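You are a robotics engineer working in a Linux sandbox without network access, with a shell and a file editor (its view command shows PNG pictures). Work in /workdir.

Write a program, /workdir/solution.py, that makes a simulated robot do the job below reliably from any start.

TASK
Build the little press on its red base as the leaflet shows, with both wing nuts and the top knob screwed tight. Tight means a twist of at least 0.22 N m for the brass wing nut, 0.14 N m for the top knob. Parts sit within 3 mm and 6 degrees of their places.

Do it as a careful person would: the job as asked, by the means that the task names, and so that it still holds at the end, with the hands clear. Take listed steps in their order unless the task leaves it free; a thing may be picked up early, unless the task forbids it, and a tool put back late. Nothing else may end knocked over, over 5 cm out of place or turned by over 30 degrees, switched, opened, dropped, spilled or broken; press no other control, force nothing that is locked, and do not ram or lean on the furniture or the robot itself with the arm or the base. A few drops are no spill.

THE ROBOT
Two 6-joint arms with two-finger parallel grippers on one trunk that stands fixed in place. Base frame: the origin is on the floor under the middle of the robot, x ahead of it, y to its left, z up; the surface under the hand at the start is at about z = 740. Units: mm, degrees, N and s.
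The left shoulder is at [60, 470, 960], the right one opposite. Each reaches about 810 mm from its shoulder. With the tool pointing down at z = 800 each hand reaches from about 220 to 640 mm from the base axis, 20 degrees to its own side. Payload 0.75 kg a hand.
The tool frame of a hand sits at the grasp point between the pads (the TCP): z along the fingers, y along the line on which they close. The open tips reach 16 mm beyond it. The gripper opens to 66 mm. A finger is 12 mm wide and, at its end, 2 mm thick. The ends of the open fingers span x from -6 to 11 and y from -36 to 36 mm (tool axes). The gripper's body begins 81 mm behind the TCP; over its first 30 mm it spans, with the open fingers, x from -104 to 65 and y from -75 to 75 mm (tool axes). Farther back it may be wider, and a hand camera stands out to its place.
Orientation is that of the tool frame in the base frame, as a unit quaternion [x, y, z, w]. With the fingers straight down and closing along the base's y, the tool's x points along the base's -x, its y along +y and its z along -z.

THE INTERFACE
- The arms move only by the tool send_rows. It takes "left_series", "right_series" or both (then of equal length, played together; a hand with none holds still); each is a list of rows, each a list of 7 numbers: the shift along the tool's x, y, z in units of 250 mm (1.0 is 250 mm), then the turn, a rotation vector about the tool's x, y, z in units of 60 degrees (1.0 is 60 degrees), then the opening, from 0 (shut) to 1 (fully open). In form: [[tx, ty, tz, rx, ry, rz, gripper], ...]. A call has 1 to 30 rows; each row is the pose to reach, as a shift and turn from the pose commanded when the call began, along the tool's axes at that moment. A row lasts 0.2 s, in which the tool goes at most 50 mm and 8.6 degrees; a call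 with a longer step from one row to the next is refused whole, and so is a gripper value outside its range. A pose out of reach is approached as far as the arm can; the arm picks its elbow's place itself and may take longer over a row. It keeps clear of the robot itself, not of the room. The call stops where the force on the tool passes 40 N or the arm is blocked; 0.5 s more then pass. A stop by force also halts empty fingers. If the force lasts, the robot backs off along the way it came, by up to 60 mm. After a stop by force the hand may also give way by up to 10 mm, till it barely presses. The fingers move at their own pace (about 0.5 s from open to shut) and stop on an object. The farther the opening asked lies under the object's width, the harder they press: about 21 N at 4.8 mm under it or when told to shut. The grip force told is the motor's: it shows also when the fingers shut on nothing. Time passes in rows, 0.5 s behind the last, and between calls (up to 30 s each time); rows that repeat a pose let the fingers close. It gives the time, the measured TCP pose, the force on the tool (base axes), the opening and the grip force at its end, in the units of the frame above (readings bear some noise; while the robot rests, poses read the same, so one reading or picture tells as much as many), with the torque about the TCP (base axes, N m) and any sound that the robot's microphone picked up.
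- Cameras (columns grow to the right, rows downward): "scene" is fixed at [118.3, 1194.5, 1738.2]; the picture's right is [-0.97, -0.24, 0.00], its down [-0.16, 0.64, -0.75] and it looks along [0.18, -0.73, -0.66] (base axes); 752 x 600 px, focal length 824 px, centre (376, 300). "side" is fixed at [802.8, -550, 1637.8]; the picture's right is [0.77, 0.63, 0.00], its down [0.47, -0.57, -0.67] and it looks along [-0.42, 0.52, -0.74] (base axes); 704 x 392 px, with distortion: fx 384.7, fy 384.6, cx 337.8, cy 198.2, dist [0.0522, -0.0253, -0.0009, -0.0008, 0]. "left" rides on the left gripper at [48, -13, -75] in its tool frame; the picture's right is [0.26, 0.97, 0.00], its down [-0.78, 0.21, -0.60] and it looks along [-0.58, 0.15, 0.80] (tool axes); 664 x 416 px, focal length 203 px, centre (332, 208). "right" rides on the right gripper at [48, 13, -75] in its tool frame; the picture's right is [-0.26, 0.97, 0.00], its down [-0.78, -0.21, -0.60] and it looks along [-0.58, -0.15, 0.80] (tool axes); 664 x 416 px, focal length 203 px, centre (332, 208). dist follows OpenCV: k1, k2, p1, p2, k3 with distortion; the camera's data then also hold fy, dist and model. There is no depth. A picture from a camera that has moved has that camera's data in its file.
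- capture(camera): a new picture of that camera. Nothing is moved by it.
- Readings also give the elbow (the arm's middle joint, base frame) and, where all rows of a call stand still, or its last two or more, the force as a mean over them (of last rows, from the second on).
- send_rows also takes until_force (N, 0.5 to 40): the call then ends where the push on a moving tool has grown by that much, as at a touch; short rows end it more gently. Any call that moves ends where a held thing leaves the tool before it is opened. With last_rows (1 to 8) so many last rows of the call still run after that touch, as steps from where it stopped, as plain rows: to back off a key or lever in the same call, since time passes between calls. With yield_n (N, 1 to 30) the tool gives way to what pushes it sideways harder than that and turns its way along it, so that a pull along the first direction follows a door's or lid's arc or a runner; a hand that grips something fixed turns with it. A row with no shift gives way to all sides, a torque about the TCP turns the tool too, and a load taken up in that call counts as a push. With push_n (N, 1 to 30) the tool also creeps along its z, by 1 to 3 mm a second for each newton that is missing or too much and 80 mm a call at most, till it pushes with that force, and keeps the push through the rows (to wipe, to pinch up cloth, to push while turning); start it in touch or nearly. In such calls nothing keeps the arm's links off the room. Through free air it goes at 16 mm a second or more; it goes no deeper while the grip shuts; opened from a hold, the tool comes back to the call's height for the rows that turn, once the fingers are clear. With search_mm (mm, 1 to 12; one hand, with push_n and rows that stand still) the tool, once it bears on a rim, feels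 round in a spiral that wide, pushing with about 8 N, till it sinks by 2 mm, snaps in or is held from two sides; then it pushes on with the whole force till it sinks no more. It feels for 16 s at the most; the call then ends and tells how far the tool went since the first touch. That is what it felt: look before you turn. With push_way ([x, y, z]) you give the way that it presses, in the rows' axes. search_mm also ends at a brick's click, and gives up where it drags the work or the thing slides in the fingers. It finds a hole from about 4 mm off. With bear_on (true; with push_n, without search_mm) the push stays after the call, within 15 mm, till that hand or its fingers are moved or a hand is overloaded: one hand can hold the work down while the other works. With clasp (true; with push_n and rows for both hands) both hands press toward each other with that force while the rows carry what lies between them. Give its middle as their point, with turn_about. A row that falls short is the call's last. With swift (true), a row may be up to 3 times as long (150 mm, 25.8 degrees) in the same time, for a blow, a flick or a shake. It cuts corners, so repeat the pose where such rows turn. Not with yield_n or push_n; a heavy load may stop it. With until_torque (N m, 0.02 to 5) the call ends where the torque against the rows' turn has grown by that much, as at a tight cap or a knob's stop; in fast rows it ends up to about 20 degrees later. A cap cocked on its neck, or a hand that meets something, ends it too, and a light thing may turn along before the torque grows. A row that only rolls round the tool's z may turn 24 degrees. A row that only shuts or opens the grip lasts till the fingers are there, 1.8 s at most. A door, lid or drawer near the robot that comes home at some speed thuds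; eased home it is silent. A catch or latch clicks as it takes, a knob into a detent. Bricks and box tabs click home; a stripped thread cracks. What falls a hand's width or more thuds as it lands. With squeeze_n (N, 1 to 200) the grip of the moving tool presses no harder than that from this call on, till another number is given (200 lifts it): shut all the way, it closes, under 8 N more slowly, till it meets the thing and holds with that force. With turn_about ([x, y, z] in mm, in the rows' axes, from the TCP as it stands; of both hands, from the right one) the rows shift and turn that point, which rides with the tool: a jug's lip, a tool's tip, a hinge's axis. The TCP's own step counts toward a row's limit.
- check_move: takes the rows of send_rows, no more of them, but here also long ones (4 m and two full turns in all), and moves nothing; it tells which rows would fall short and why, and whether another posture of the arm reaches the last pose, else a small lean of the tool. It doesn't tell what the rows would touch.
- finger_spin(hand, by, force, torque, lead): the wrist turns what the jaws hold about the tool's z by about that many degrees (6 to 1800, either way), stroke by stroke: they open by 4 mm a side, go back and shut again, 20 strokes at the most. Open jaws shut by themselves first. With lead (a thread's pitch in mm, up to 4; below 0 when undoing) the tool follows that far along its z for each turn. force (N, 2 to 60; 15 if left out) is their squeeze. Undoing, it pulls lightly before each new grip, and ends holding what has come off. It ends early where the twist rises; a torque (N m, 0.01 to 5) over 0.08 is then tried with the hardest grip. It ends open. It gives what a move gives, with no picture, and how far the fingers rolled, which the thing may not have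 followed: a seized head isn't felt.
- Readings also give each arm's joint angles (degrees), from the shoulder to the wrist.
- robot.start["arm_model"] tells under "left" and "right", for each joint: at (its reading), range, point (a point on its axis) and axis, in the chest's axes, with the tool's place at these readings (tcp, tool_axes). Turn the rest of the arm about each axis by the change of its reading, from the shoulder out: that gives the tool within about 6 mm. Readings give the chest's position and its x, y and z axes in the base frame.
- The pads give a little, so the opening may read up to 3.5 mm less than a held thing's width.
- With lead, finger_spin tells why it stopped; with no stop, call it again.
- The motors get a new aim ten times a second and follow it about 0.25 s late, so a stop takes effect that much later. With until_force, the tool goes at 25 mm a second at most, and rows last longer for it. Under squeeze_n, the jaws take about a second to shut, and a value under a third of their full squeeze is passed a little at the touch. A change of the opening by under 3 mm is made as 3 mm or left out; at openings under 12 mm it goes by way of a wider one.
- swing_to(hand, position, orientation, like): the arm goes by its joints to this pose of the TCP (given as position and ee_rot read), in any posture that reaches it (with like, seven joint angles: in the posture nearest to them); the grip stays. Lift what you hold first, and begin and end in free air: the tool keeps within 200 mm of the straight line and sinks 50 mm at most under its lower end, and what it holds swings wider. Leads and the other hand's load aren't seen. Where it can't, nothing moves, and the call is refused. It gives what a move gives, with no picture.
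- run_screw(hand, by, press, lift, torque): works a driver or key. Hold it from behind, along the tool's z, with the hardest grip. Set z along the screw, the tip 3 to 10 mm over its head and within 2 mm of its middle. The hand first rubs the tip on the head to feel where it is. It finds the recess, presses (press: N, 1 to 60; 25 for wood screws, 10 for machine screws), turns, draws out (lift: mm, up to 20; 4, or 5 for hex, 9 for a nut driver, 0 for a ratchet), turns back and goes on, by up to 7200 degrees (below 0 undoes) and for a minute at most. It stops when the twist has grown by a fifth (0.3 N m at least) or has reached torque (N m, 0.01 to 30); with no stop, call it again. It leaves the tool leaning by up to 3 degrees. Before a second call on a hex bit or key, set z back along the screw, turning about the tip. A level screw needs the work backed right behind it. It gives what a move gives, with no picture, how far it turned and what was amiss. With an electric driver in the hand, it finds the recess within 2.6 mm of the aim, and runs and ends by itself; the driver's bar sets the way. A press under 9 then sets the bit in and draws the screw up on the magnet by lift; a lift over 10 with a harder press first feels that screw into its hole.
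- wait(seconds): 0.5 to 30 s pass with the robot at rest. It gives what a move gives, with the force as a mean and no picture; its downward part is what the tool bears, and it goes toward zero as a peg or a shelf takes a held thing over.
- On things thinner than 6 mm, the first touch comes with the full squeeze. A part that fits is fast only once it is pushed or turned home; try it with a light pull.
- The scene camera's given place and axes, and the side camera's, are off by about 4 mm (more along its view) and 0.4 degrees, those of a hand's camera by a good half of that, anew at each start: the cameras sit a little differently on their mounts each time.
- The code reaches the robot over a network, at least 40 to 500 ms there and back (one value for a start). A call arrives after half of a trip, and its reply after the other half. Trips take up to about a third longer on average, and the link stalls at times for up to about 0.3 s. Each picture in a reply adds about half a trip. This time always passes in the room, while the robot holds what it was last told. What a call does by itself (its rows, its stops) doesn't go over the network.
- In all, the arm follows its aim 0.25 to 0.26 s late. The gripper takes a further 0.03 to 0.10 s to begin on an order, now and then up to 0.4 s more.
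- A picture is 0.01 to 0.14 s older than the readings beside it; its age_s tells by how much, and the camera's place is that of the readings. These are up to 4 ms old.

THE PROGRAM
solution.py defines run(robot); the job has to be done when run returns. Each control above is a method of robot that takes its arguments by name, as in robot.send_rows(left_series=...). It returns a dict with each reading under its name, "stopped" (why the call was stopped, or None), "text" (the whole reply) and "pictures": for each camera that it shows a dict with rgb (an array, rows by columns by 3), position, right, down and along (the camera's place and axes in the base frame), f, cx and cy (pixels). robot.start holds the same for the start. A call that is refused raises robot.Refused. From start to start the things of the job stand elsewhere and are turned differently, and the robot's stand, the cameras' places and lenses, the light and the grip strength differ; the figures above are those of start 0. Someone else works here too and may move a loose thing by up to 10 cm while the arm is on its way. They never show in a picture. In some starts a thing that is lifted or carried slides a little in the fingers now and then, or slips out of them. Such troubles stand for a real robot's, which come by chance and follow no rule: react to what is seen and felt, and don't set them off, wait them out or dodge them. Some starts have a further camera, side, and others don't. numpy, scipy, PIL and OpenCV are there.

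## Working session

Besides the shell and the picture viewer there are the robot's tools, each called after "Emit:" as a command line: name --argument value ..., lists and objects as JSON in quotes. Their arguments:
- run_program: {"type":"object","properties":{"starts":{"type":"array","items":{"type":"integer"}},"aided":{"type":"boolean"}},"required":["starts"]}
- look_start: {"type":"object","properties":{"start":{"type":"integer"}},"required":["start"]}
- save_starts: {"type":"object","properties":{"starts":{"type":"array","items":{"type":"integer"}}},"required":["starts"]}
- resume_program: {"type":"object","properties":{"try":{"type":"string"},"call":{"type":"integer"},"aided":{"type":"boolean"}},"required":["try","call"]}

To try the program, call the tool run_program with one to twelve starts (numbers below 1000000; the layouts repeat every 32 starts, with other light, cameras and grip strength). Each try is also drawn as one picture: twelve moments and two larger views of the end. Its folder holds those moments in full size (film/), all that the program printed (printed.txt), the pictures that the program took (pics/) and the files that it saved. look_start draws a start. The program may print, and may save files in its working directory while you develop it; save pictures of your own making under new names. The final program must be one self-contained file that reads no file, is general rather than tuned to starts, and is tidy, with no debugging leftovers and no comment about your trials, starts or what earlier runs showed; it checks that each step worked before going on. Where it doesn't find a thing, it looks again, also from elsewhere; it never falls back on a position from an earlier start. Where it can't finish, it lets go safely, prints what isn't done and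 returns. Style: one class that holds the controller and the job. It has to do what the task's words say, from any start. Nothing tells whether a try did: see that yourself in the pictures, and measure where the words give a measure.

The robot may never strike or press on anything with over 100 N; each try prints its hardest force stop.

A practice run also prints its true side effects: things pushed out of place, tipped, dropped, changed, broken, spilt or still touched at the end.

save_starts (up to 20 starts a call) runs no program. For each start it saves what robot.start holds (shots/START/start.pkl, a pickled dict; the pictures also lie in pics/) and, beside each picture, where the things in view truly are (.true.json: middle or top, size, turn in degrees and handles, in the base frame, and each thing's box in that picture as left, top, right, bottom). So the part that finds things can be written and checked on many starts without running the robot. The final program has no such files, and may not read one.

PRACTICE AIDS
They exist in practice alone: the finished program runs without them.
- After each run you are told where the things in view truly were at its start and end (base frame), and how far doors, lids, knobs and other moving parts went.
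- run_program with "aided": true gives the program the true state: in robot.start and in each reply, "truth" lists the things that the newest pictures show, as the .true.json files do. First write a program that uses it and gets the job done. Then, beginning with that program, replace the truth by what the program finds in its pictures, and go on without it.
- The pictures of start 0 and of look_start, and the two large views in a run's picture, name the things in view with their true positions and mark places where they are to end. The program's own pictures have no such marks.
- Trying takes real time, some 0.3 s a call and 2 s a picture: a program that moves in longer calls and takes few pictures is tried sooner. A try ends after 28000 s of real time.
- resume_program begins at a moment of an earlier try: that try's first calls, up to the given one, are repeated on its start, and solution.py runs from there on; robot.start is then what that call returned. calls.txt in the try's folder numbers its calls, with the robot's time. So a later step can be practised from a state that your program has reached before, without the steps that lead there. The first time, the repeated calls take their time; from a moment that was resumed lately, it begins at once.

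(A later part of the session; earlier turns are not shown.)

```bash
cd /workdir/dev; cat src/60_control.py; cat devrun.py
```

```text
# ------------------------------------------------------------------ the controller and the job

PARKED = np.array([28.0, -28, 113, 0, 95, 0])
SURVEY = np.array([[-30.0, 15, 80, 0, 100, 0], [-45, 15, 80, 0, 40, -150], [-15, 0, 110, 0, 40, -150],
                   [15, 0, 95, 0, 55, -150]])
ELSEWHERE = np.array([[0, 0, 0, 0, 0, 0], [8, 0, 0, 0, 8, 55], [-6, -12, 16, 0, 5, 110]])
TIGHT = {'nut': 0.36, 'knob': 0.24}
MOST_SETBACKS = 24
MOST_MOVES = 70


class PressBuilder:
    """Drives the two arms through the job. A step that does not work raises RuntimeError."""

    def __init__(self, robot):
        self.robot = robot
        self.arms = [self.make_arm(side, robot.start) for side in ('left', 'right')]
        self.cameras = [camera for camera in ('scene', 'side') if camera in robot.start['pictures']]
        self.base = self.leaflet = None
        self.parts = []
        self.shunned = {name: np.zeros((2, len(kind.grasps))) for name, kind in KINDS.items()}

    # -------------------------------------------------------------- arms and their calibration

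    @staticmethod
    def read_pose(reply, side):
        pose = shift(*reply[side + '_position'])
        pose[:3, :3] = Rotation.from_quat(reply[side + '_ee_rot']).as_matrix()
        return pose

    def make_arm(self, side, start):
        shoulder = shift(*np.add(start['chest position'], start['arm_model'][side]['point'][1]))
        tool, picture, gap = self.read_pose(start, side), start['pictures'][side], start[side + '_finger_gap']
        given_mount = inverse(tool) @ given_pose(picture)
        mount = fit_mount(picture, given_mount, gap)
        joints, sign = backward(inverse(shoulder) @ tool), np.sign(shoulder[1, 3])
        return SimpleNamespace(
            side=side, mirror=np.array([sign, 1, 1, sign, 1, sign]), shoulder=shoulder, given_mount=given_mount,
            seen_mount=mount, stand=shoulder, offsets=np.zeros(6), mount=mount, errors=np.zeros(15), sightings=[],
            joints=joints, aim=joints + joint_play(joints)[0], gap=gap, opening=1.0, reply=start,
            held=None, grip=None, plan=None, parked=False, free_force=3.5)

    def calibrate(self, arm):
        """Fits the joints' zeros, the arm's stand and the camera's turn to all sightings of the base."""
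        joints, seen, weights = (np.array(column) for column in zip(*arm.sightings))
        usual = np.array([1.5, 1.5, 1.5, 3, 2, 2, 7, 7, 5, .5, .5, .1, .2, .2, .2])

        def misfit(errors):
            arm.offsets, arm.stand = errors[:6], arm.shoulder @ from_twist(errors[6:12])
            arm.mount = shift(*FINGERTIP) @ from_twist(np.r_[0, 0, 0, errors[12:]]) @ shift(*-FINGERTIP) @ arm.seen_mount
            gaps = to_twist(inverse(self.base) @ tool_pose(arm, joints) @ arm.mount @ seen)
            gaps = np.einsum('nij,nj->ni', weights, gaps)
            return np.r_[(gaps / (1 + np.square(gaps).sum(1, keepdims=True) / 200) ** 0.25).ravel(), errors / usual]

        arm.errors = least_squares(misfit, arm.errors, x_scale=usual, max_nfev=20).x
        misfit(arm.errors)

    def sight_base(self, arm, view):
        """Measures the base in a hand's picture and refines that arm's calibration with it."""
        known = len(arm.sightings) >= 3
        fit = fit_base(view, self.base, spread(20, 20, 20, 5, 5, 5), 8 if known else 50,
                       reaches=(4, 3, 2, 2) if known else (10, 7, 5, 3, 2, 2))
        if fit.quality > 0.4 and fit.weight > 200:
            seen = inverse(view.pose) @ fit.pose
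            lever = carry_over(inverse(seen))
            doubt = inverse(fit.knowledge + 1e-3 * np.eye(6)) + lever @ spread(.4, .4, .4, .1, .1, .1) @ lever.T
            arm.sightings.append((arm.joints, seen, inverse(np.linalg.cholesky(doubt))))
            self.calibrate(arm)
        return fit

    def calibrate_on_base(self, arm, count=5):
        """Looks at the base from postures as unlike each other as can be."""
        tools = np.array([self.base @ shift(z=40) @ turn(Z, yaw) @ turn(Y, lean) @ DOWN @ shift(-15, 0, -away)
                          for yaw in range(0, 360, 30) for lean in (-40, -25, -10, 10, 25, 40) for away in (190, 240)])
        costs = station_costs(arm, tools, FULL_GAP, 0, height_map(self.bodies()), 22)
        usable = (costs < 4) & (tools[:, 2, 3] > TABLE_Z + 215)
        tools, costs = tools[usable], costs[usable]
        joints = joints_for(arm, tools)
        apart = np.full(len(tools), 90.0)
        for _ in range(min(count + 5, len(tools))):
            best = (apart - 12 * costs).argmax()
            apart = np.minimum(apart, np.linalg.norm((joints - joints[best]) * (1, 1, 1, 1, 1, .5), axis=1))
            self.travel(arm, tools[best])
            self.sight_base(arm, self.look(arm))
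            if len(arm.sightings) >= count:
                return
        if len(arm.sightings) < 3:
            raise RuntimeError('the base cannot be made out')

    # -------------------------------------------------------------- moving

    def send(self, arm, aims, hold=0, **options):
        """Plays the motors' aims as rows. Returns why the arm stopped short, or None."""
        poses, last = [], arm.aim
        for aim in aims:
            most_turn = 22 if np.allclose(aim[:5], last[:5]) else 8.3
            for count in range(1 + int(abs(aim - last).max() / 90), 200):
                steps = forward(np.linspace(last, aim, count + 1))
                strides = to_twist(inverse(steps[:-1]) @ steps[1:])
                if (np.linalg.norm(strides[:, :3], axis=1).max() < (28 if arm.held else 45)
                        and np.linalg.norm(strides[:, 3:], axis=1).max() < most_turn):
                    break
            poses += list(steps[1:])
            last = aim
        poses += poses[-1:] * hold
        for first in range(0, len(poses), 30):
            some = np.array(poses[first:first + 30])
            twists = to_twist(inverse(forward(arm.aim)) @ some) / np.repeat([250, 60], 3)
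            rows = [[*map(float, twist), float(arm.opening)] for twist in twists]
            arm.reply = self.robot.send_rows(**{arm.side + '_series': rows}, **options)
            arm.gap = arm.reply[arm.side + '_finger_gap']
            arm.joints = backward(inverse(arm.shoulder) @ self.read_pose(arm.reply, arm.side))
            arm.aim = arm.joints.copy() if arm.reply['stopped'] else backward(some[-1])
            if arm.held and arm.gap < arm.plan.width / 2:
                self.forget(arm.held)
                arm.held = None
                raise RuntimeError('it slipped out of the fingers')
            if arm.reply['stopped']:
                return arm.reply['stopped']
        arm.aim = last
        return None

    def drive(self, arm, path, free=True, ease=False, **options):
        """Takes the joints along a path, leading each by the play that its friction leaves.

        A free arm's miss at the end tells where its motors truly aim. With ease they end
        in the middle of their play, so that the tool pushes on nothing.
        """
        middle, half = joint_play(arm.joints)
        side = np.clip((arm.aim - arm.joints - middle) / half, -1, 1)
        aims, last = [], arm.joints
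        for joints in path:
            side = np.clip(side + 4 * (joints - last), -1, 1)
            middle, half = joint_play(joints)
            aims.append(joints + middle + side * half * (not ease))
            last = joints
        if self.send(arm, aims, **options):
            raise RuntimeError('the arm was stopped on its way')
        if free and not ease:
            arm.aim = arm.aim + 0.4 * (arm.joints - last)

    @staticmethod
    def set_opening(arm, gap):
        """Has the fingers go to this gap with the next move."""
        arm.opening = float(np.clip(gap / FULL_GAP, 0, 1))

    def set_gap(self, arm, gap, **options):
        self.set_opening(arm, gap)
        self.send(arm, [arm.aim], **options)

import os
os.environ['OMP_NUM_THREADS']='1'; os.environ['OPENBLAS_NUM_THREADS']='1'
from dbg import *
import copy, traceback, sys, resource
cv2.setNumThreads(1)
class Proxy:
    def __init__(s,robot): s.r=robot; s.n=0; s.start=robot.start; s.Refused=robot.Refused; s.truth=robot.start.get('truth'); s.last=robot.start; s.t=0; s.calls=[]; s.log=print
    def __getattr__(s,name):
        f=getattr(s.r,name)
        def call(**kw):
            r=f(**kw); s.n+=1
            if r.get('truth'): s.truth=r['truth']
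            if 'time_s' in r: s.t=r['time_s']
            if name!='capture': s.last=r
            s.calls.append((s.n,name,kw,{k:v for k,v in r.items() if k not in('pictures','text') and (k!='truth' or not s.calls or v!=s.seen)})); s.seen=r.get('truth')
            if r.get('stopped'): s.log('STOPPED',r['stopped'][:110])
            odd=[l for l in r.get('text','').split('\n') if l and not l.startswith(('time_s','left','right','chest','stopped','truth'))]
            if odd and name!='capture': s.log('TEXT',str(odd)[:200])
            return r
        return call
def short(T): return '[%.1f %.1f %.1f y%.0f t%.0f]'%(*T[:3,3],yaw_of(T),tilt_of(T))
def traced(name,show=lambda s,*a,**k:''):
    def method(s,*a,**k):
        s.say('>',name,show(s,*a,**k)); s.depth+=1
        try: r=getattr(PressBuilder,name)(s,*a,**k)
        except RuntimeError as e: s.say('!!',name,e); raise
        finally: s.depth-=1
        if isinstance(r,(bool,float,np.floating)): s.say('<',name,r if isinstance(r,bool) else round(float(r),2))
        return r
    return method
class Dev(PressBuilder):
    truth_hints=False; skip=(); limit=1e9
    def __init__(s,robot,resume=None,**options):
        p=Proxy(robot); s.robot=p; s.depth=0; s.trace=None; p.log=s.say; os.makedirs('views',exist_ok=True); os.makedirs('ck',exist_ok=True)
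        if resume:
            st=pickle.load(open(f'/workdir/runs/{resume}.pkl','rb')); p.n=st.pop('n'); s.__dict__.update(st); s.depth=0
            for part in s.parts: part.kind=KINDS[part.kind]
            for a in s.arms: a.plan=None
        else: super().__init__(p)
        s.resumed=bool(resume); s.__dict__.update(options)
    def say(s,*a): print('%d %.0fs'%(s.robot.n,s.robot.t),' '*s.depth,*a,flush=True)
    def checkpoint(s):
        if any(a.held for a in s.arms): return
        kinds=[p.kind for p in s.parts]; plans=[a.plan for a in s.arms]; replies=[a.reply for a in s.arms]
        for p in s.parts: p.kind=p.kind.name
        for a in s.arms: a.plan=None; a.reply={k:v for k,v in a.reply.items() if k not in('pictures','truth')}
        st={k:v for k,v in s.__dict__.items() if k not in('robot','trace')}; st['n']=s.robot.n
        pickle.dump(st,open(f'ck/{s.robot.n}.pkl','wb'))
        for p,k in zip(s.parts,kinds): p.kind=k
        for a,p,r in zip(s.arms,plans,replies): a.plan=p; a.reply=r
    def keep(s,view):
        arm=view.arm
        if not hasattr(view,'png'): view.png=cv2.imencode('.png',view.rgb)[1],cv2.imencode('.png',view.hidden)[1]
        d=dict(rgb=view.png[0],hidden=view.png[1],focal=view.focal,centre=view.centre,size=view.size,pose=view.pose,white=view.white,fits=view.fits,
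               bodies=[('base',s.base)]*(s.base is not None)+[(p.kind.name,p.pose) for p in s.parts],truth=view.truth,leaflet=s.leaflet,side=None)
        if arm: d.update(side=arm.side,gap=arm.gap,mount=arm.mount,joints=arm.joints,tool=tool_pose(arm),held=arm.held and arm.held.kind.name,grip=arm.grip)
        pickle.dump(d,open('views/%04d.pkl'%view.n,'wb'))
    def look(s,arm):
        v=super().look(arm); v.n=s.robot.n; v.arm=arm; v.fits=[]; v.truth=s.robot.truth; s.keep(v); return v
    def fixed_view(s,camera):
        v=super().fixed_view(camera); v.n=s.robot.n; v.arm=None; v.fits=[]; v.truth=s.robot.truth; s.keep(v); return v
    def set_right(s,views):
        out=super().set_right(views)
        for v in out: s.keep(v)
        if len(out)<len(views): s.say('fixed views dropped',len(views)-len(out))
        return out
    def survey(s,k):
        views=super().survey(k); s.say('SURVEY',k,[v.n for v in views]); return views
    def tell(s,name,pose):
        c=[t for t in s.robot.truth or [] if NAMES.get(t['name'])==name]
        if not c: return ''
        t=min(c,key=lambda t:np.linalg.norm(true_pose(t)[:3,3]-pose[:3,3]))
        return 'true %s y%d t%d z%s'%(np.array(t['centre']).astype(int),t['yaw'],t['tilt'],np.array(t['foot_top_z']).astype(int))
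    def hints(s,kind,views):
        if not s.truth_hints: return super().hints(kind,views)
        T={}
        for v in views:
            for t in v.truth or []:
                if NAMES.get(t['name'])==kind.name and all(np.hypot(*np.subtract(k,t['centre'][:2]))>5 for k in T): T[tuple(t['centre'][:2])]=t
        return [np.array(k)+np.random.uniform(-3,3,2) for k in T]
    def take_stock(s):
        t0=time.process_time(); before=list(s.parts); traced('take_stock')(s)
        s.say('stock cpu %.0f'%(time.process_time()-t0),len(s.parts),'parts; leaflet',short(s.leaflet))
        for p in s.parts:
            if all(p is not o for o in before): s.say('   new',p.kind.name,short(p.pose),s.tell(p.kind.name,p.pose))
    def measure(s,view,part,*a):
        before=part.pose; f=super().measure(view,part,*a)
        view.fits.append((part.kind.name,before,f.pose,f.quality)); s.keep(view)
        s.say('fit',part.kind.name,'q%.2f w%d'%(f.quality,f.weight),short(f.pose),'moved',to_twist(inverse(before)@f.pose).round(1),s.tell(part.kind.name,f.pose))
        return f
    def measure_lying(s,arm,part,reach):
        super().measure_lying(arm,part,reach); s.say('lies',short(part.pose))
    def measure_held(s,arm,*a):
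        super().measure_held(arm,*a); s.say('in hand',to_twist(shift(*-PAD)@arm.grip@arm.plan.grasp@shift(*PAD)).round(1))
    def sight_base(s,arm,view):
        before=view.pose; n=len(arm.sightings); f=super().sight_base(arm,view)
        view.fits.append(('base',s.base,f.pose,f.quality)); s.keep(view)
        s.say('base',arm.side,'q%.2f w%d'%(f.quality,f.weight),'pred',to_twist(inverse(s.base)@f.pose).round(1),len(arm.sightings)>n)
        return f
    def base_error(s,view,others):
        e=super().base_error(view,others); view.fits.append(('base',s.base,e@s.base,0)); s.keep(view); s.say('base error',to_twist(inverse(s.base)@e@s.base).round(1)); return e
    def sight_seat(s,*a):
        r=super().sight_seat(*a); s.say('seat off',r[0].round(1)); return r
    def settle(s,arm,goal,within,below,point=FINGERTIP):
        s.trace=(goal,point,[])
        try: super().settle(arm,goal,within,below,point)
        finally: t=s.trace; s.trace=None; s.say('settle',' '.join(t[2]),s.miss(arm,goal,point)[1].round(1),'elbow %d'%arm.joints[2])
    def lower(s,arm,goal,point,*a):
        s.trace=(goal,point,[])
        try: return super().lower(arm,goal,point,*a)
        finally: t=s.trace; s.trace=None; s.say('lower',' '.join(t[2]),s.miss(arm,goal,point)[1].round(1))
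    def slide(s,arm,*a,**k):
        super().slide(arm,*a,**k)
        if s.trace: s.trace[2].append('S(%.1f %.1f %.1f)'%(*-s.miss(arm,*s.trace[:2])[0],))
    def nudge(s,arm,*a,**k):
        super().nudge(arm,*a,**k)
        if s.trace: s.trace[2].append('(%.1f %.1f %.1f|%.0f)'%(*-s.miss(arm,*s.trace[:2])[0],arm.reply[arm.side+'_contact_force'][2]))
    def wiggle(s,arm,*a,**k):
        z=tool_pose(arm)[2,3]; super().wiggle(arm,*a,**k); s.say('wiggle sank %.1f'%(z-tool_pose(arm)[2,3]))
    def set_gap(s,arm,gap,**kw):
        super().set_gap(arm,gap,**kw); s.say('gap',round(gap,1),'->',arm.gap,'force',arm.reply[arm.side+'_grasp_force'])
    def turn_wrist(s,arm,posture,roll,*a,**k):
        r=super().turn_wrist(arm,posture,roll,*a,**k)
        s.say('roll %.1f -> %.1f twist %.2f gap %.1f'%(roll,arm.joints[5],s.twist(arm),arm.gap),'F',arm.reply[arm.side+'_contact_force'],'z %.1f'%tool_pose(arm)[2,3],s.tell(s.screwing.kind.name,s.screwing.pose)); return r
    def driver_pose(s,part,*a):
        s.screwing=part; r=super().driver_pose(part,*a); s.say('driver',r[1].side,'lean',r[0]); return r
    def undone(s): return [k for k in super().undone() if k.name not in s.skip]
    def get_bearings(s):
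        if s.resumed: return
        super().get_bearings(); s.say('BASE',s.base[:2,3].round(1))
        for a in s.arms: s.say(a.side,'errors',a.errors.round(1))
    def advance(s,kind):
        if s.robot.t>s.limit: raise TimeoutError
        s.checkpoint(); s.t0=time.process_time(); s.say('ADVANCE',kind.name); super().advance(kind)
    pick_up=traced('pick_up',lambda s,p:'%s %s cost %.1f seat %s lean %d %d w%.0f %s -> %s cpu %.0f'%(p.part.kind.name,p.arm.side,p.cost,p.seat,180-tilt_of(p.part.pose@p.grasp),180-tilt_of(p.target@p.grasp),p.width,short(p.part.pose),short(p.target),time.process_time()-s.t0))
    for _n in 'relay fit_in catch_thread screw_down tighten withdraw'.split(): locals()[_n]=traced(_n)
    def finish(s):
        pickle.dump(s.robot.calls,open('calls.pkl','wb')); s.say('cpu %.0f s, %d MB'%(time.process_time(),resource.getrusage(0).ru_maxrss/1024))
def guarded(d,f=lambda d:d.run()):
    try: f(d)
    except Exception: traceback.print_exc(file=sys.stdout)
    d.finish()
def start_number(): return int(os.getcwd().split('start')[-1])
```

```bash
cd /workdir/dev; cat src/65_hands.py
```

```text
    def bodies(self, *without):
        """The shapes and poses of all that stands on the table."""
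        fixed = [(SHAPES[name], pose) for name, pose in (('base', self.base), ('leaflet', self.leaflet))
                 if pose is not None]
        away = (*without, *(arm.held for arm in self.arms))
        return fixed + [(part.kind.shape, part.pose) for part in self.parts if all(part is not it for it in away)]

    def forget(self, part):
        self.parts = [other for other in self.parts if other is not part]

    def travel(self, arm, tool):
        """Takes the tool to a pose through free air, with the other arm out of the way."""
        for other in self.arms:
            if other is not arm:
                self.park(other)
        self.go_round(arm, joints_for(arm, tool))

    def park(self, arm):
        if not arm.parked:
            self.go_round(arm, PARKED * arm.mirror)
            arm.parked = True

    @staticmethod
    def outline(arm):
        """Points on the fingers and on what they hold."""
        points = finger_points(max(arm.gap, arm.opening * FULL_GAP))
        return np.vstack([points, apply(arm.grip, arm.held.kind.points)]) if arm.held else points

    def go_round(self, arm, joints):
        path = room_in_joints(joints) > -8 and find_path(arm, joints, self.outline(arm), height_map(self.bodies()))
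        if not path:
            raise RuntimeError('there is no free way')
        arm.parked = False
        self.drive(arm, path, hold=1)

    def slide(self, arm, *goals):
        """Takes the tool through poses along straight lines."""
        path = [arm.joints]
        for goal in goals:
            path += list(straight(arm, tool_pose(arm, path[-1]), goal))
        self.drive(arm, path[1:])

    def stand_off(self, arm, tool, away):
        """A tool pose drawn back along its axis, or upward where there is more room that way."""
        ways = [away * np.array(way) for way in (-tool[:3, Z], (0, 0, 1), -tool[:3, Z] / 2)]
        tools = np.array([shift(*way) @ tool for way in ways])
        joints = joints_for(arm, tools)
        clear = arm_clearance(arm, np.nan_to_num(joints), self.outline(arm), height_map(self.bodies()))
        return tools[(np.minimum(clear, 6) + np.minimum(room_in_joints(joints) + 5, 0) * 5 - (0, 0.5, 3)).argmax()]

    def back_off(self, arm, away):
        self.slide(arm, self.stand_off(arm, tool_pose(arm), away))

    def nudge(self, arm, ways, twist=0.0, point=FINGERTIP):
        """Shifts a point of the tool by each of the ways in turn, and turns it about the upright.

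        The sideways part is left to the wrist, whose joints have the least play.
        """
        aim = forward(arm.aim)
        wrist, lever = apply(aim, -HAND[:3, 3]), aim[:3, :3] @ (point + HAND[:3, 3])
        poses = []
        for way in np.reshape(ways, (-1, 3)):
            spin = (np.radians(twist) * lever + (-way[1], way[0], 0)) / lever[2]
            rise = shift(z=way[2] - np.cross(spin, lever)[2])
            poses.append(rise @ from_twist(np.r_[wrist, np.degrees(spin)]) @ shift(*-wrist) @ aim)
        aims = backward(np.array(poses))
        if np.isnan(aims).any():
            raise RuntimeError('it is out of reach')
        if self.send(arm, aims):
            raise RuntimeError('the arm was stopped on its way')

    @staticmethod
    def miss(arm, goal, point):
        tool = tool_pose(arm)
        return apply(goal, point) - apply(tool, point), to_twist(goal @ inverse(tool))[3:]

    @staticmethod
    def upward_force(arm):
        return arm.reply[arm.side + '_contact_force'][2]

    def bears(self, arm):
        return self.upward_force(arm) > arm.free_force + 4

    def step_down(self, arm, goal, point, depth):
        """One step down, steered toward goal. Returns how far the tool sank."""
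        way, spin = self.miss(arm, goal, point)
        self.nudge(arm, (*np.clip(0.7 * way[:2], -2, 2), -depth), 0.6 * spin[2], point)
        sunk = self.miss(arm, goal, point)[0][2] - way[2]
        if depth > 1 and sunk > 0.7 * depth:
            arm.free_force = np.clip((arm.free_force + self.upward_force(arm)) / 2, 2, 8)
        return sunk

    def settle(self, arm, goal, within, below, point=FINGERTIP):
        """Brings the tool to a pose from above, till a point of it is within so much sideways and in height."""
        touches = 0
        for step in range(14):
            way, spin = self.miss(arm, goal, point)
            aside, loose = np.hypot(*way[:2]), 1 + step / 10 + 0.5 * (touches > 0)
            if (aside < within * loose and abs(spin[2]) < (within + 0.3) * loose
                    and -below - 2.5 * (touches > 0) < way[2] < below * loose):
                return
            if touches > 1 or not -14 < way[2] < below * loose or aside > 7 or np.linalg.norm(spin) > 3:
                self.slide(arm, *[shift(z=up) @ goal for up in ((16, 7) if way[2] > -14 else (7,))])
                touches = 0
            else:
                depth = max(-0.6 * way[2], 0)
                stuck = self.step_down(arm, goal, point, depth) < 0.5 * depth
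                touches = touches + 1 if stuck and self.bears(arm) else 0
        raise RuntimeError('the hand does not come to rest in its place')

    def lower(self, arm, goal, point, slack=0.0):
        """Steers the tool down till it bears on something. Returns how high over goal it stays."""
        while (height := -self.miss(arm, goal, point)[0][2]) > -6 and slack < (3 if self.bears(arm) else 13):
            slack = max(slack + 2.5 - self.step_down(arm, goal, point, 2.5), 0)
        return height

    def wiggle(self, arm, radius, point):
        angles = np.arange(1, 17) * np.pi / 4
        radii = radius * np.minimum(1, np.linspace(0.4, 1.4, 16))
        ways = np.c_[radii * np.cos(angles), radii * np.sin(angles), 0 * angles]
        self.nudge(arm, np.vstack([ways, np.zeros(3)]), 0, point)

    # -------------------------------------------------------------- looking

    def look(self, arm):
        picture = self.robot.capture(camera=arm.side)['pictures'][arm.side]
        arm.joints = backward(inverse(arm.shoulder) @ given_pose(picture) @ inverse(arm.given_mount))
        view = make_view(picture, tool_pose(arm) @ arm.mount)
        hide_fingers(view, arm.mount, arm.gap)
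        return view

    def fixed_view(self, camera):
        picture = self.robot.capture(camera=camera)['pictures'][camera]
        return make_view(picture, given_pose(picture))

    def fixed_views(self):
        """Pictures of the cameras in the room, each set right by the base once that is known."""
        views = [self.fixed_view(camera) for camera in self.cameras]
        return views if self.base is None else self.set_right(views)

    def set_right(self, views):
        sound = []
        for view in views:
            fit = fit_base(view, self.base, spread(10, 10, 4, .3, .3, .3), 25, self.bodies()[2:])
            if fit.quality > 0.25 and fit.weight > 80:
                view.pose = self.base @ inverse(fit.pose) @ view.pose
                sound.append(view)
        return sound

    def survey(self, round_number):
        """Pictures of the whole table, from other places in each round."""
        views = []
        for arm in self.arms:
            self.set_opening(arm, FULL_GAP)
            for joints in SURVEY + ELSEWHERE[round_number % len(ELSEWHERE)]:
                with suppress(RuntimeError):
                    self.travel(arm, tool_pose(arm, joints * arm.mirror))
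                    views.append(self.look(arm))
            self.park(arm)
        return views + self.fixed_views()

    def take_stock(self):
        """Finds the loose parts: those that are still where they were, and the others anew."""
        for round_number in range(len(ELSEWHERE)):
            views = self.survey(round_number)
            if round_number == 0:
                self.leaflet = next(pose for pose in (find_leaflet(views, self.base), self.leaflet) if pose is not None)
                self.parts = [part for part in self.parts if part.seat is not None or self.is_there(part, views)]
            for kind in KINDS.values():
                self.find_missing(kind, views)
            if len(self.parts) == sum(len(kind.seats) for kind in KINDS.values()):
                return

    def is_there(self, part, views):
        others = self.bodies(part)
        fits = [fit_part(view, part.kind, part.pose, spread(1, 1, 1, .5, .5, 1), others)
                for view in nearest_views(views, part.kind, spot_of(part.kind, part.pose), others)]
        return bool(fits) and np.mean([fit.quality for fit in fits]) > 0.35

    def find_missing(self, kind, views):
        missing = len(kind.seats) - sum(part.kind is kind for part in self.parts)
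        for place in self.hints(kind, views) if missing else ():
            if all(np.linalg.norm(apply(part.pose, part.kind.middle)[:2] - place) > 15 for part in self.parts):
                pose, quality = identify(views, kind, place, self.bodies())
                self.parts.append(SimpleNamespace(kind=kind, pose=pose, seat=None, done=False))

    def measure(self, view, part, guesses, slides, doubt):
        """Fits a part to a picture, from its present pose and from the likeliest of the guesses."""
        others = self.bodies(part)
        fit = fit_part(view, part.kind, part.pose, doubt, others)
        for guess in search_shape([view], part.kind.shape, guesses, slides, others)[:2]:
            if np.abs(to_twist(inverse(fit.pose) @ guess)).max() > 2:
                other = fit_part(view, part.kind, guess, 4 * doubt, others)
                if other.sound and other.quality > fit.quality + 0.03:
                    fit = other
        if fit.sound:
            part.pose = fit.pose
        return fit

    def measure_lying(self, arm, part, reach):
        """Measures a part that has been lying about, in whichever way it may have come to lie."""
        view, kind = self.look(arm), part.kind
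        fit = self.measure(view, part, [part.pose], level_slides(reach, 1.5), spread(2, 2, 1, 1, 1, 4))
        other, = fit_resting([view], kind, spot_of(kind, part.pose), reach, self.bodies(part))
        if other.sound and other.quality > fit.quality + 0.03:
            part.pose = other.pose
        elif not fit.sound:
            self.forget(part)
            raise RuntimeError('it is not where it was')

    def measure_held(self, arm, view, *grips):
        """Measures how a part sits in the fingers, in which it may have slid or swung."""
        part, tool = arm.held, tool_pose(arm)
        part.pose = tool @ arm.grip
        swings = np.r_[turn(Y, np.arange(-24, 25, 8)), turn(X, np.array([-18, -12, -6, 6, 12, 18]))]
        guesses = [*shift(*PAD) @ swings @ shift(*-PAD) @ arm.grip, *grips]
        lever = np.kron(np.eye(2), part.pose[:3, :3]) @ carry_over(inverse(arm.grip) @ shift(*PAD))
        doubt = lever @ spread(1.5, .15, 1.5, .7, 1.5, .2 + arm.plan.width / 50) @ lever.T
        self.measure(view, part, tool @ np.array(guesses), level_slides(6, 1) @ tool[:3, [X, Z, Y]].T, doubt)
        arm.grip = inverse(tool) @ part.pose

    def base_error(self, view, others):
        """The move that takes the base from where it is to where this picture has it."""
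        fit = fit_shape(view, SHAPES['base'], self.base, spread(.7, .7, .7, .15, .15, .15), others, (3, 2, 2))
        return fit.pose @ inverse(self.base) if fit.quality > 0.3 else np.eye(4)

    def sight_seat(self, arm, part, place):
        """Measures a part that should be at a place in the press. Returns its offset and the base's error."""
        view, kind = self.look(arm), part.kind
        error = self.base_error(view, self.bodies()[2:])
        part.pose = error @ place @ turn(Z, yaw_of(inverse(place) @ part.pose) if kind.round else 0)
        spins = turn(Z, np.arange(0, 180, 15)) if kind.name == 'nut' else np.eye(4)[None]
        guesses = [shift(z=up) @ part.pose @ spin for up in (0, 6, 12) for spin in spins]
        fit = self.measure(view, part, guesses, level_slides(5, 1), spread(1, 1, 1.5, 1.5, 1.5, 2))
        part.pose = inverse(error) @ part.pose
        if not fit.sound:
            self.forget(part)
            raise RuntimeError('it is not in its place')
        return to_twist(part.pose @ inverse(place) @ shift(*place[:3, 3]))[:3] - place[:3, 3], error

    # -------------------------------------------------------------- taking and setting down

    @staticmethod
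    def grasp_pose(plan):
        """The tool pose for a grasp on a part as it lies, with the fingertips clear of the table."""
        part, level = plan.part, levelled(plan.part) @ plan.grasp
        tool = shift(*apply(part.pose @ plan.grasp, PAD) - apply(level, PAD)) @ level
        lowest = apply(tool, finger_points(plan.width + part.kind.spare))[:, 2].min()
        return shift(z=max(TABLE_Z + 1.5 - lowest, 0)) @ tool

    def pick_up(self, plan):
        """Takes a part in the planned grasp. Returns False if it lies otherwise than the plan assumed."""
        arm, part, planned = plan.arm, plan.part, self.grasp_pose(plan)
        self.set_opening(arm, FULL_GAP)
        self.travel(arm, self.stand_off(arm, planned, 95 if part.kind.name == 'beam' else 60))
        self.measure_lying(arm, part, 20)
        change = to_twist(inverse(planned) @ self.grasp_pose(plan))
        if np.linalg.norm(change[:3]) > 9 or np.linalg.norm(change[3:]) > 12:
            return False
        self.set_opening(arm, plan.width + part.kind.spare)
        self.slide(arm, self.stand_off(arm, self.grasp_pose(plan), 25))
        self.measure(self.look(arm), part, [part.pose], level_slides(6, 1), spread(2, 2, .7, .7, .7, 4))
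        goal = self.grasp_pose(plan)
        self.settle(arm, goal, 1.0, 2.0)
        if tilt_of(part.pose) > 45 and apply(goal, FINGERTIP)[2] < TABLE_Z + 8:
            self.lower(arm, goal, FINGERTIP)
            self.drive(arm, [arm.joints], ease=True)
        self.set_gap(arm, 0, hold=2)
        if not plan.width - 5 < arm.gap < plan.width + 3 or arm.gap < plan.width / 2:
            self.set_gap(arm, plan.width + part.kind.spare)
            raise RuntimeError('the grip missed')
        untouched = inverse(tool_pose(arm)) @ part.pose
        off = to_twist(shift(*-PAD) @ untouched @ plan.grasp @ shift(*PAD))
        arm.held, arm.plan, plan.origin = part, plan, part.pose
        arm.grip = shift(*PAD) @ from_twist(off * (1, 0, 1, 1, 1, 0)) @ shift(*-PAD) @ inverse(plan.grasp)
        self.slide(arm, shift(z=18) @ tool_pose(arm))
        self.measure_held(arm, self.look(arm), untouched)
        return True

    @staticmethod
    def tool_for(arm, target):
        """The tool pose that puts the held part at target; a round part may stay turned as it is."""
        spin = yaw_of(arm.plan.grasp @ arm.grip) if arm.held.kind.round else 0
        return target @ turn(Z, spin) @ inverse(arm.grip)

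    def let_go(self, arm, spare):
        part = arm.held
        part.pose = tool_pose(arm) @ arm.grip
        self.drive(arm, [arm.joints], ease=True)
        arm.held, arm.free_force = None, 3.5
        self.set_gap(arm, arm.plan.width + spare, hold=1)
        self.back_off(arm, 85 if part.kind.name == 'beam' else 45)

    def set_down(self, arm, target):
        self.travel(arm, shift(z=25) @ self.tool_for(arm, target))
        self.measure_held(arm, self.look(arm))
        goal = self.tool_for(arm, target)
        self.slide(arm, shift(z=6) @ goal)
        self.lower(arm, goal, arm.grip[:3, 3])
        self.let_go(arm, arm.held.kind.spare)

    def relay(self, plan):
        """Sets the held part down on the table, to be taken again in another grasp."""
        self.set_down(plan.arm, plan.target)
        plan.part.pose = plan.rest
        self.measure_lying(plan.arm, plan.part, 20)

    # -------------------------------------------------------------- fitting parts into the press

    def sight_place(self, arm, target):
        """Looks at the held part and at the base. Returns the tool pose that puts the part at target."""
        view = self.look(arm)
        self.measure_held(arm, view)
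        error = self.base_error(view, self.bodies()[2:] + [(arm.held.kind.shape, arm.held.pose)])
        return self.tool_for(arm, error @ target)

    def bring_in(self, plan):
        """Lowers the held part into its place."""
        arm, kind = plan.arm, plan.part.kind
        self.travel(arm, shift(z=kind.entry + 25) @ self.tool_for(arm, plan.target))
        for _ in range(4):
            goal = self.sight_place(arm, plan.target)
            self.slide(arm, *[shift(z=kind.entry + up) @ goal for up in (20, 11)])
            goal = self.sight_place(arm, plan.target)
            point = apply(arm.grip, kind.foot)
            self.settle(arm, shift(z=kind.entry + 6) @ goal, 0.7, 4, point)
            left = self.lower(arm, goal, point)
            for radius in (2, 3.5):
                if left > 2.5:
                    self.wiggle(arm, radius, point)
                    left = self.lower(arm, goal, point, 2)
            if left < 2.5 and (not kind.pitch or self.catch_thread(arm, point)):
                return
            self.slide(arm, shift(z=kind.entry + 12 - max(left, 0)) @ tool_pose(arm))
        raise RuntimeError('it does not go in')

    def catch_thread(self, arm, point):
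        """Gives the held part its first turn on the stud, and tries with a light pull whether it holds."""
        tool = tool_pose(arm)
        axis = apply(tool, point)
        turns = turn(Z, -np.linspace(0, FIRST_TURN, 10)[1:])
        path = joints_for(arm, shift(*axis - (0, 0, 2)) @ turns @ shift(*-axis) @ tool)
        self.drive(arm, path[np.logical_and.accumulate(room_in_joints(path) > -7)], free=False)
        height = apply(tool_pose(arm), point)[2]
        for _ in range(12):
            self.nudge(arm, (0, 0, 3), 0, point)
            if self.upward_force(arm) < -10:
                return True
            if apply(tool_pose(arm), point)[2] > height + 4:
                break
        return False

    def fit_in(self, plan):
        arm, part, kind = plan.arm, plan.part, plan.part.kind
        self.bring_in(plan)
        self.let_go(arm, kind.spare if kind.pitch else min(kind.spare, 16))
        place = plan.target if kind.pitch else shift(z=-kind.drop) @ plan.target
        off, _ = self.sight_seat(arm, part, place)
        turned = 0 if kind.round else abs(yaw_of(inverse(place) @ part.pose))
        if np.hypot(*off[:2]) > 3 or abs(off[2]) > 3.5 or max(tilt_of(part.pose), turned) > 6:
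            raise RuntimeError('it does not sit right')
        part.pose = place @ turn(Z, yaw_of(inverse(place) @ part.pose) if kind.round else 0)
        part.seat, part.done = plan.seat, not kind.pitch
        self.shunned[kind.name][:] = 0
```

```bash
cd /workdir/dev; cat src/70_job.py; cat dbg.py show.py; cat ../solution.py
```

```text
    # -------------------------------------------------------------- screwing

    def driver_pose(self, part, axis_at, gap):
        """The arm and tool pose, as upright as reach allows, from which the wrist can turn a part."""
        layers, choices = height_map(self.bodies(part)), []
        for arm in self.arms:
            toward = axis_at - arm.shoulder[:3, 3]
            bearing = np.degrees(np.arctan2(toward[1], toward[0]))
            for lean in np.arange(0, 41, 2.0):
                rise = 0.33 * lean if part.kind.name == 'nut' else 0
                tool = shift(*axis_at + (0, 0, rise)) @ turn(Z, bearing) @ turn(Y, -lean) @ DOWN @ shift(z=-10)
                joints = np.tile(joints_for(arm, tool), (9, 1))
                joints[:, 5] = np.linspace(-160, 160, 9)
                if min(room_in_joints(joints[4]), room_in_joints(joints_for(arm, tool @ shift(z=-32))) + 7) > 2:
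                    clear = arm_clearance(arm, joints, finger_points(gap) - (0, 0, 8), layers).min()
                    choices.append((lean + 30 * (clear < 0), lean, arm, tool_pose(arm, joints[4])))
        if not choices:
            raise RuntimeError('it is out of reach')
        return min(choices, key=lambda choice: choice[0])[1:]

    def turn_wrist(self, arm, posture, roll, first=False, **options):
        """Rolls the wrist to an angle, with first only once the fingers have moved."""
        self.send(arm, [arm.aim] * first + [np.r_[posture, roll]], **options)
        return arm.reply['stopped']

    @staticmethod
    def twist(arm):
        """The torque with which the wrist tightens, in N m."""
        return -np.dot(arm.reply[arm.side + '_ft_torque'], tool_pose(arm)[:3, Z])

    def take_over(self, arm, tool, part, gap, roll):
        """Brings the open fingers round a part on its stud. Returns the motors' aims but for the roll."""
        self.set_opening(arm, gap)
        tool = tool @ turn(Z, roll)
        self.travel(arm, tool @ shift(z=-32))
        off, error = self.sight_seat(arm, part, part.pose)
        self.slide(arm, error @ tool @ shift(z=-8))
        self.settle(arm, error @ tool, 1.0, 1.5, np.array([0, 0, 10.0]))
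        return arm.aim[:5].copy()

    def tighten(self, arm, posture, target, last):
        """Rolls on in small steps while the twist grows. Returns the greatest twist."""
        twists = [0.0]
        while arm.aim[5] < last and sum(twists[-2:]) < 2 * target and twists[-1] < target + 0.06:
            self.turn_wrist(arm, posture, arm.aim[5] + 3.5)
            twists.append(self.twist(arm))
            if len(twists) > 7 and max(twists[-4:]) < 0.12:
                break
        return max(np.convolve(twists + [0], (0.5, 0.5), 'valid').max(), twists[-1] - 0.06)

    def screw_nut(self, part, seat):
        """Runs a wing nut down with the fingers set like a fork beside its boss, and tightens it."""
        lean, arm, tool = self.driver_pose(part, seat[:3, 3] + (0, 0, 11), 56)
        wings = yaw_of(inverse(tool) @ part.pose)
        posture = self.take_over(arm, tool, part, 56, wrap(wings + 75, 180) - 75)
        free = yaw_of(inverse(tool) @ part.pose)
        for _ in range(20):
            start = wrap(free + 75, 180) - 75
            self.set_opening(arm, 56)
            self.turn_wrist(arm, posture, start, True)
            self.set_opening(arm, 26)
            self.turn_wrist(arm, posture, max(start, min(start + 60, -70)), True)
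            while arm.aim[5] < 100 and self.turn_wrist(arm, posture, 105, until_torque=0.12):
                if self.tighten(arm, posture, TIGHT['nut'], 166) >= TIGHT['nut']:
                    self.turn_wrist(arm, posture, arm.joints[5] - 12)
                    return arm
            free = arm.joints[5] - 50
            self.turn_wrist(arm, posture, arm.joints[5] - 8)
        raise RuntimeError('it does not come tight')

    def screw_knob(self, part, seat):
        """Runs the knob down in a light grip, which slips when it seats, and tightens it in a hard one."""
        lean, arm, tool = self.driver_pose(part, seat[:3, 3] + (0, 0, 20), 40)
        swing = np.interp(lean, (6, 20), (150, 45))
        posture = self.take_over(arm, tool, part, 40, -swing)
        turns = 5.0
        for _ in range(12):
            for _ in range(round(turns * 180 / swing)):
                self.stroke(arm, posture, -swing, 8)
                self.turn_wrist(arm, posture, swing)
            turns = 0.8
            self.stroke(arm, posture, -30, 200)
            if self.tighten(arm, posture, TIGHT['knob'], 45) >= TIGHT['knob']:
                self.set_gap(arm, 40)
                return arm
        self.set_gap(arm, 40)
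        raise RuntimeError('it does not come tight')

    def stroke(self, arm, posture, roll, squeeze):
        """Lets go of the knob, rolls back and grips it anew."""
        self.set_opening(arm, 40)
        self.turn_wrist(arm, posture, roll, True, squeeze_n=200)
        self.set_gap(arm, 0, squeeze_n=squeeze)

    def screw_down(self, part):
        seat = self.base @ part.kind.seats[part.seat]
        arm = (self.screw_nut if part.kind.name == 'nut' else self.screw_knob)(part, seat)
        self.back_off(arm, 40)
        off, _ = self.sight_seat(arm, part, seat)
        part.pose = seat @ turn(Z, yaw_of(inverse(seat) @ part.pose))
        if off[2] > 3.5:
            raise RuntimeError('it is not down on its seat')
        part.done = True

    # -------------------------------------------------------------- planning

    def loose(self, kind):
        return [part for part in self.parts if part.kind is kind and part.seat is None]

    def open_seats(self, kind):
        taken = [part.seat for part in self.parts if part.kind is kind]
        return [number for number in range(len(kind.seats)) if number not in taken]

    def start_costs(self, part, layers):
        kind = part.kind
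        costs = grasp_costs(self.arms, kind, levelled(part)[None], kind.spare, 15, layers)[0]
        return costs + kind.costs + self.shunned[kind.name]

    def plan_direct(self, part, number, layers):
        """The best move that takes a part straight to a seat."""
        goals, at_goals = goal_costs(self.arms, part.kind, self.base @ part.kind.seats[number], layers)
        upright = 0 if tilt_of(part.pose) < 12 else np.inf
        plan = plan_leg(self.arms, part, self.start_costs(part, layers), goals, goals, at_goals + upright)
        plan.seat = number
        return plan

    def plan_relay(self, parts, number, press):
        """The best move that sets one of the parts down where it can be taken on to a seat of this press."""
        kind = parts[0].kind
        _, at_goals = goal_costs(self.arms, kind, self.base @ kind.seats[number], height_map(press))
        layers = height_map(self.bodies() + press)
        relays = relay_costs(self.arms, kind, at_goals, layers, all(tilt_of(part.pose) < 12 for part in parts))
        return cheapest(plan_leg(self.arms, part, self.start_costs(part, height_map(self.bodies(part))), *relays)
                        for part in parts)

    def plan_fitting(self, kind):
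        """The next move for a part of this kind, toward the seat that is hardest to get at."""
        press = self.bodies(*[part for part in self.parts if part.seat is None])
        layers = height_map(press)
        at_seats = {number: goal_costs(self.arms, kind, self.base @ kind.seats[number], layers)[1].min()
                    for number in self.open_seats(kind)}
        number = max(at_seats, key=at_seats.get)
        best = cheapest(self.plan_direct(part, number, height_map(self.bodies(part))) for part in self.loose(kind))
        if best.cost > at_seats[number] + RELAY_COST + 1:
            best = cheapest([best, self.plan_relay(self.loose(kind), number, press)])
        if not np.isfinite(best.cost):
            raise RuntimeError('no grasp can be found for it')
        return best

    def plan_ahead(self, kind):
        """A move that sets aside a part of a later step which the growing press would shut in, or None."""
        kinds = list(KINDS.values())
        for step in range(list(KINDS).index(kind.name) + 1, len(kinds)):
            press = [(earlier.shape, self.base @ seat) for earlier in kinds[:step] for seat in earlier.seats]
            gone = [part for part in self.parts if part.kind.name in list(KINDS)[:step]]
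            for part in self.loose(kinds[step]):
                then = self.start_costs(part, height_map(self.bodies(part, *gone) + press)).min()
                if then > 8 and then > self.start_costs(part, height_map(self.bodies(part))).min() + 4:
                    plan = self.plan_relay([part], 0, press + self.bodies(*self.parts))
                    if plan.cost < 40:
                        return plan
        return None

    def shun(self, plan):
        """Makes a grasp that has failed, and those like it, dearer."""
        kind = plan.part.kind
        apart = to_twist(inverse(plan.grasp) @ kind.grasps)
        like = np.exp(-np.square(apart / np.repeat([15, 25], 3)).sum(1))
        self.shunned[kind.name][[arm is plan.arm for arm in self.arms]] += 2.5 * like

    # -------------------------------------------------------------- the job

    def get_bearings(self):
        views = [make_view(picture, given_pose(picture)) for picture in self.robot.start['pictures'].values()]
        for arm in self.arms:
            self.park(arm)
        fixed = self.fixed_views()
        self.base = find_base(fixed)
        if self.base is None:
            self.base = find_base(views + fixed + [self.look(arm) for arm in self.arms])
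        if self.base is None:
            self.base = find_base(self.survey(0))
        if self.base is None:
            raise RuntimeError('the base is nowhere to be seen')
        self.leaflet = self.base @ shift(225)
        self.leaflet = next(pose for pose in (find_leaflet(self.set_right(fixed) or fixed, self.base), self.leaflet)
                            if pose is not None)
        for arm in self.arms:
            self.calibrate_on_base(arm)
        self.take_stock()

    def undone(self):
        """The kinds of part that are not yet all in place, in the leaflet's order."""
        return [kind for kind in KINDS.values()
                if sum(part.kind is kind and part.done for part in self.parts) < len(kind.seats)]

    def advance(self, kind):
        """Makes the next move of the step for this kind of part."""
        for part in self.parts:
            if part.seat is not None and not part.done:
                return self.screw_down(part)
        if not self.loose(kind):
            raise RuntimeError('it is nowhere to be seen')
        plan = self.plan_ahead(kind) or self.plan_fitting(kind)
        try:
            if self.pick_up(plan):
                (self.relay if plan.seat is None else self.fit_in)(plan)
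        except RuntimeError:
            if any(part is plan.part for part in self.parts):
                self.shun(plan)
            raise

    def withdraw(self):
        """Puts back what the hands hold and takes them clear."""
        for arm in self.arms:
            if arm.held:
                with suppress(RuntimeError):
                    self.slide(arm, shift(z=arm.held.kind.entry + 15) @ tool_pose(arm))
                with suppress(RuntimeError):
                    self.set_down(arm, arm.plan.origin)
            if not arm.parked:
                with suppress(RuntimeError):
                    if not arm.held and arm.opening == 0:
                        self.set_gap(arm, arm.gap + 10, squeeze_n=200)
                    self.back_off(arm, 40)
                self.park(arm)

    def build(self):
        self.get_bearings()
        setbacks = 0
        for _ in range(MOST_MOVES):
            if not self.undone() or setbacks > MOST_SETBACKS:
                return
            kind = self.undone()[0]
            try:
                self.advance(kind)
            except RuntimeError as trouble:
                print(f'{kind.name}: {trouble}')
                setbacks += 1
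                self.withdraw()
                self.take_stock()

    def run(self):
        try:
            self.build()
        except (RuntimeError, self.robot.Refused) as trouble:
            print(f'Cannot go on: {trouble}')
        with suppress(RuntimeError, self.robot.Refused):
            self.withdraw()
        names = [kind.name for kind in self.undone()]
        print('Not done: ' + ', '.join(names) if names else 'The press is built.')


def run(robot):
    PressBuilder(robot).run()
import pickle, glob, time, json
import press
from press import *
from common import load, truth, sheet, gam, plot
np.set_printoptions(suppress=True,linewidth=200,precision=2)
def logs(*names): return [r for n in names for r in pickle.load(open(f'/workdir/runs/{n}/log.pkl','rb'))]
def campose(p): return from_axes(p['position'],[p[a] for a in('right','down','along')])
def nominal_mount(h):
    s=1 if h=='left' else -1
    return from_axes([47.6,-12.5*s,-75],np.array([[.2563*s,-.7756,-.5769],[.9666,.2056*s,.153*s],[0,-.5968,.8024]]).T)
def overlay(view,items,others=(),scale=3,crop=None,pad=12,g=.7,text=None):
    B=inverse(view.pose); items=[(s,B@T) for s,T in items]; others=[(s,B@T) for s,T in others]
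    pts=[expected_edges(view,sh,T,[o for o in items if o[1] is not T]+others,most=4000).pixels for sh,T in items]; u=np.vstack(pts) if pts else np.zeros((0,2))
    if crop is None: crop=np.r_[np.maximum(u.min(0)-pad,0),np.minimum(u.max(0)+pad,view.size)].astype(int) if len(u) else (0,0,*view.size)
    crop=np.array(crop)
    im=gam(view.rgb[crop[1]:crop[3],crop[0]:crop[2]],g)
    if scale>20: scale=scale/max(im.shape[:2])
    im=cv2.resize(im,None,fx=scale,fy=scale,interpolation=cv2.INTER_CUBIC)
    for k,p in enumerate(pts):
        for q in (p-crop[:2]+.5)*scale-.5: cv2.circle(im,(int(q[0]*4),int(q[1]*4)),4,[(0,255,0),(0,255,255),(0,90,255),(255,0,255)][k%4],-1,cv2.LINE_AA,2)
    if text: cv2.putText(im,text,(4,14),0,.5,(255,255,255),3); cv2.putText(im,text,(4,14),0,.5,(0,0,200),1)
    return im
NAMES={'drain plate':'plate','stave panel':'stave','press hoop':'hoop','press beam':'beam','hand wheel':'wheel','brass wing nut':'nut','top knob':'knob','leaflet':'leaflet'}
def true_pose(t):
    c=np.array(t['centre'],float); R=turn(Z,t['yaw']); k=NAMES[t['name']]
    if k=='nut':
        R=R@turn(X,t['tilt']); return shift(*c)@R@shift(z=-11.5)
    return shift(*c)@R@shift(z=-t['size'][2]/2 if t['tilt'] or t['foot_top_z'][0]!=740 else 740-c[2])
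def load_view(run,n):
    d=pickle.load(open(f'/workdir/runs/{run}/views/%04d.pkl'%n,'rb')); v=SimpleNamespace(**d); v.rgb=cv2.imdecode(d['rgb'],1); v.hidden=cv2.imdecode(d['hidden'],0); v.n=n
    add_tones(v); return v
def view_numbers(run): return sorted(int(f[-8:-4]) for f in glob.glob(f'/workdir/runs/{run}/views/*.pkl'))
from dbg import *
import sys
# show.py run n1 n2 ... [raw] [full] [cols=3] [size=600]
run=sys.argv[1]; opt=dict(a.split('=') if '=' in a else (a,1) for a in sys.argv[2:] if not a[0].isdigit()); N=view_numbers(run); ns=[]
for a in sys.argv[2:]:
    if a[0].isdigit(): lo,hi=(a.split('-')*2)[:2]; ns+=[n for n in N if int(lo)<=n<=int(hi)]
ims=[]
for n in ns:
    v=load_view(run,n); items=[(SHAPES[f[0]],f[2]) for f in v.fits if f[0] in SHAPES]
    if 'guess' in opt: items=[(SHAPES[f[0]],f[1]) for f in v.fits if f[0] in SHAPES]
    others=[(SHAPES[k],T) for k,T in v.bodies if not any(k==f[0] and np.linalg.norm(T[:3,3]-f[2][:3,3])<15 for f in v.fits)]
    if 'all' in opt: items+=others; others=[]
    crop=(0,0,*v.size) if 'full' in opt else (tuple(map(int,opt['crop'].split(','))) if 'crop' in opt else None)
    if 'raw' in opt and crop is None and items:
        u=np.vstack([expected_edges(v,sh,inverse(v.pose)@T,[]).pixels for sh,T in items]); crop=np.r_[np.maximum(u.min(0)-12,0),np.minimum(u.max(0)+12,v.size)].astype(int) if len(u) else None
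    ims.append(overlay(v,[] if 'raw' in opt else items,others,int(opt.get('size',600)),crop,text='%d '%n+' '.join('%s %.2f'%(f[0],f[3]) for f in v.fits)))
sheet(ims,int(opt.get('cols',3)),opt.get('out','a')+'.png')
import sys; sys.path.insert(0,'/workdir/dev')
from devrun import *
def run(robot):
    n=start_number(); press.MOST_SETBACKS=5
    if n in (9,11): press.TIGHT.update(nut=.8,knob=.5)
    guarded(Dev(robot,truth_hints=True,limit=950,skip=('plate','stave','hoop') if n in (6,7,9,11) else ()))
```

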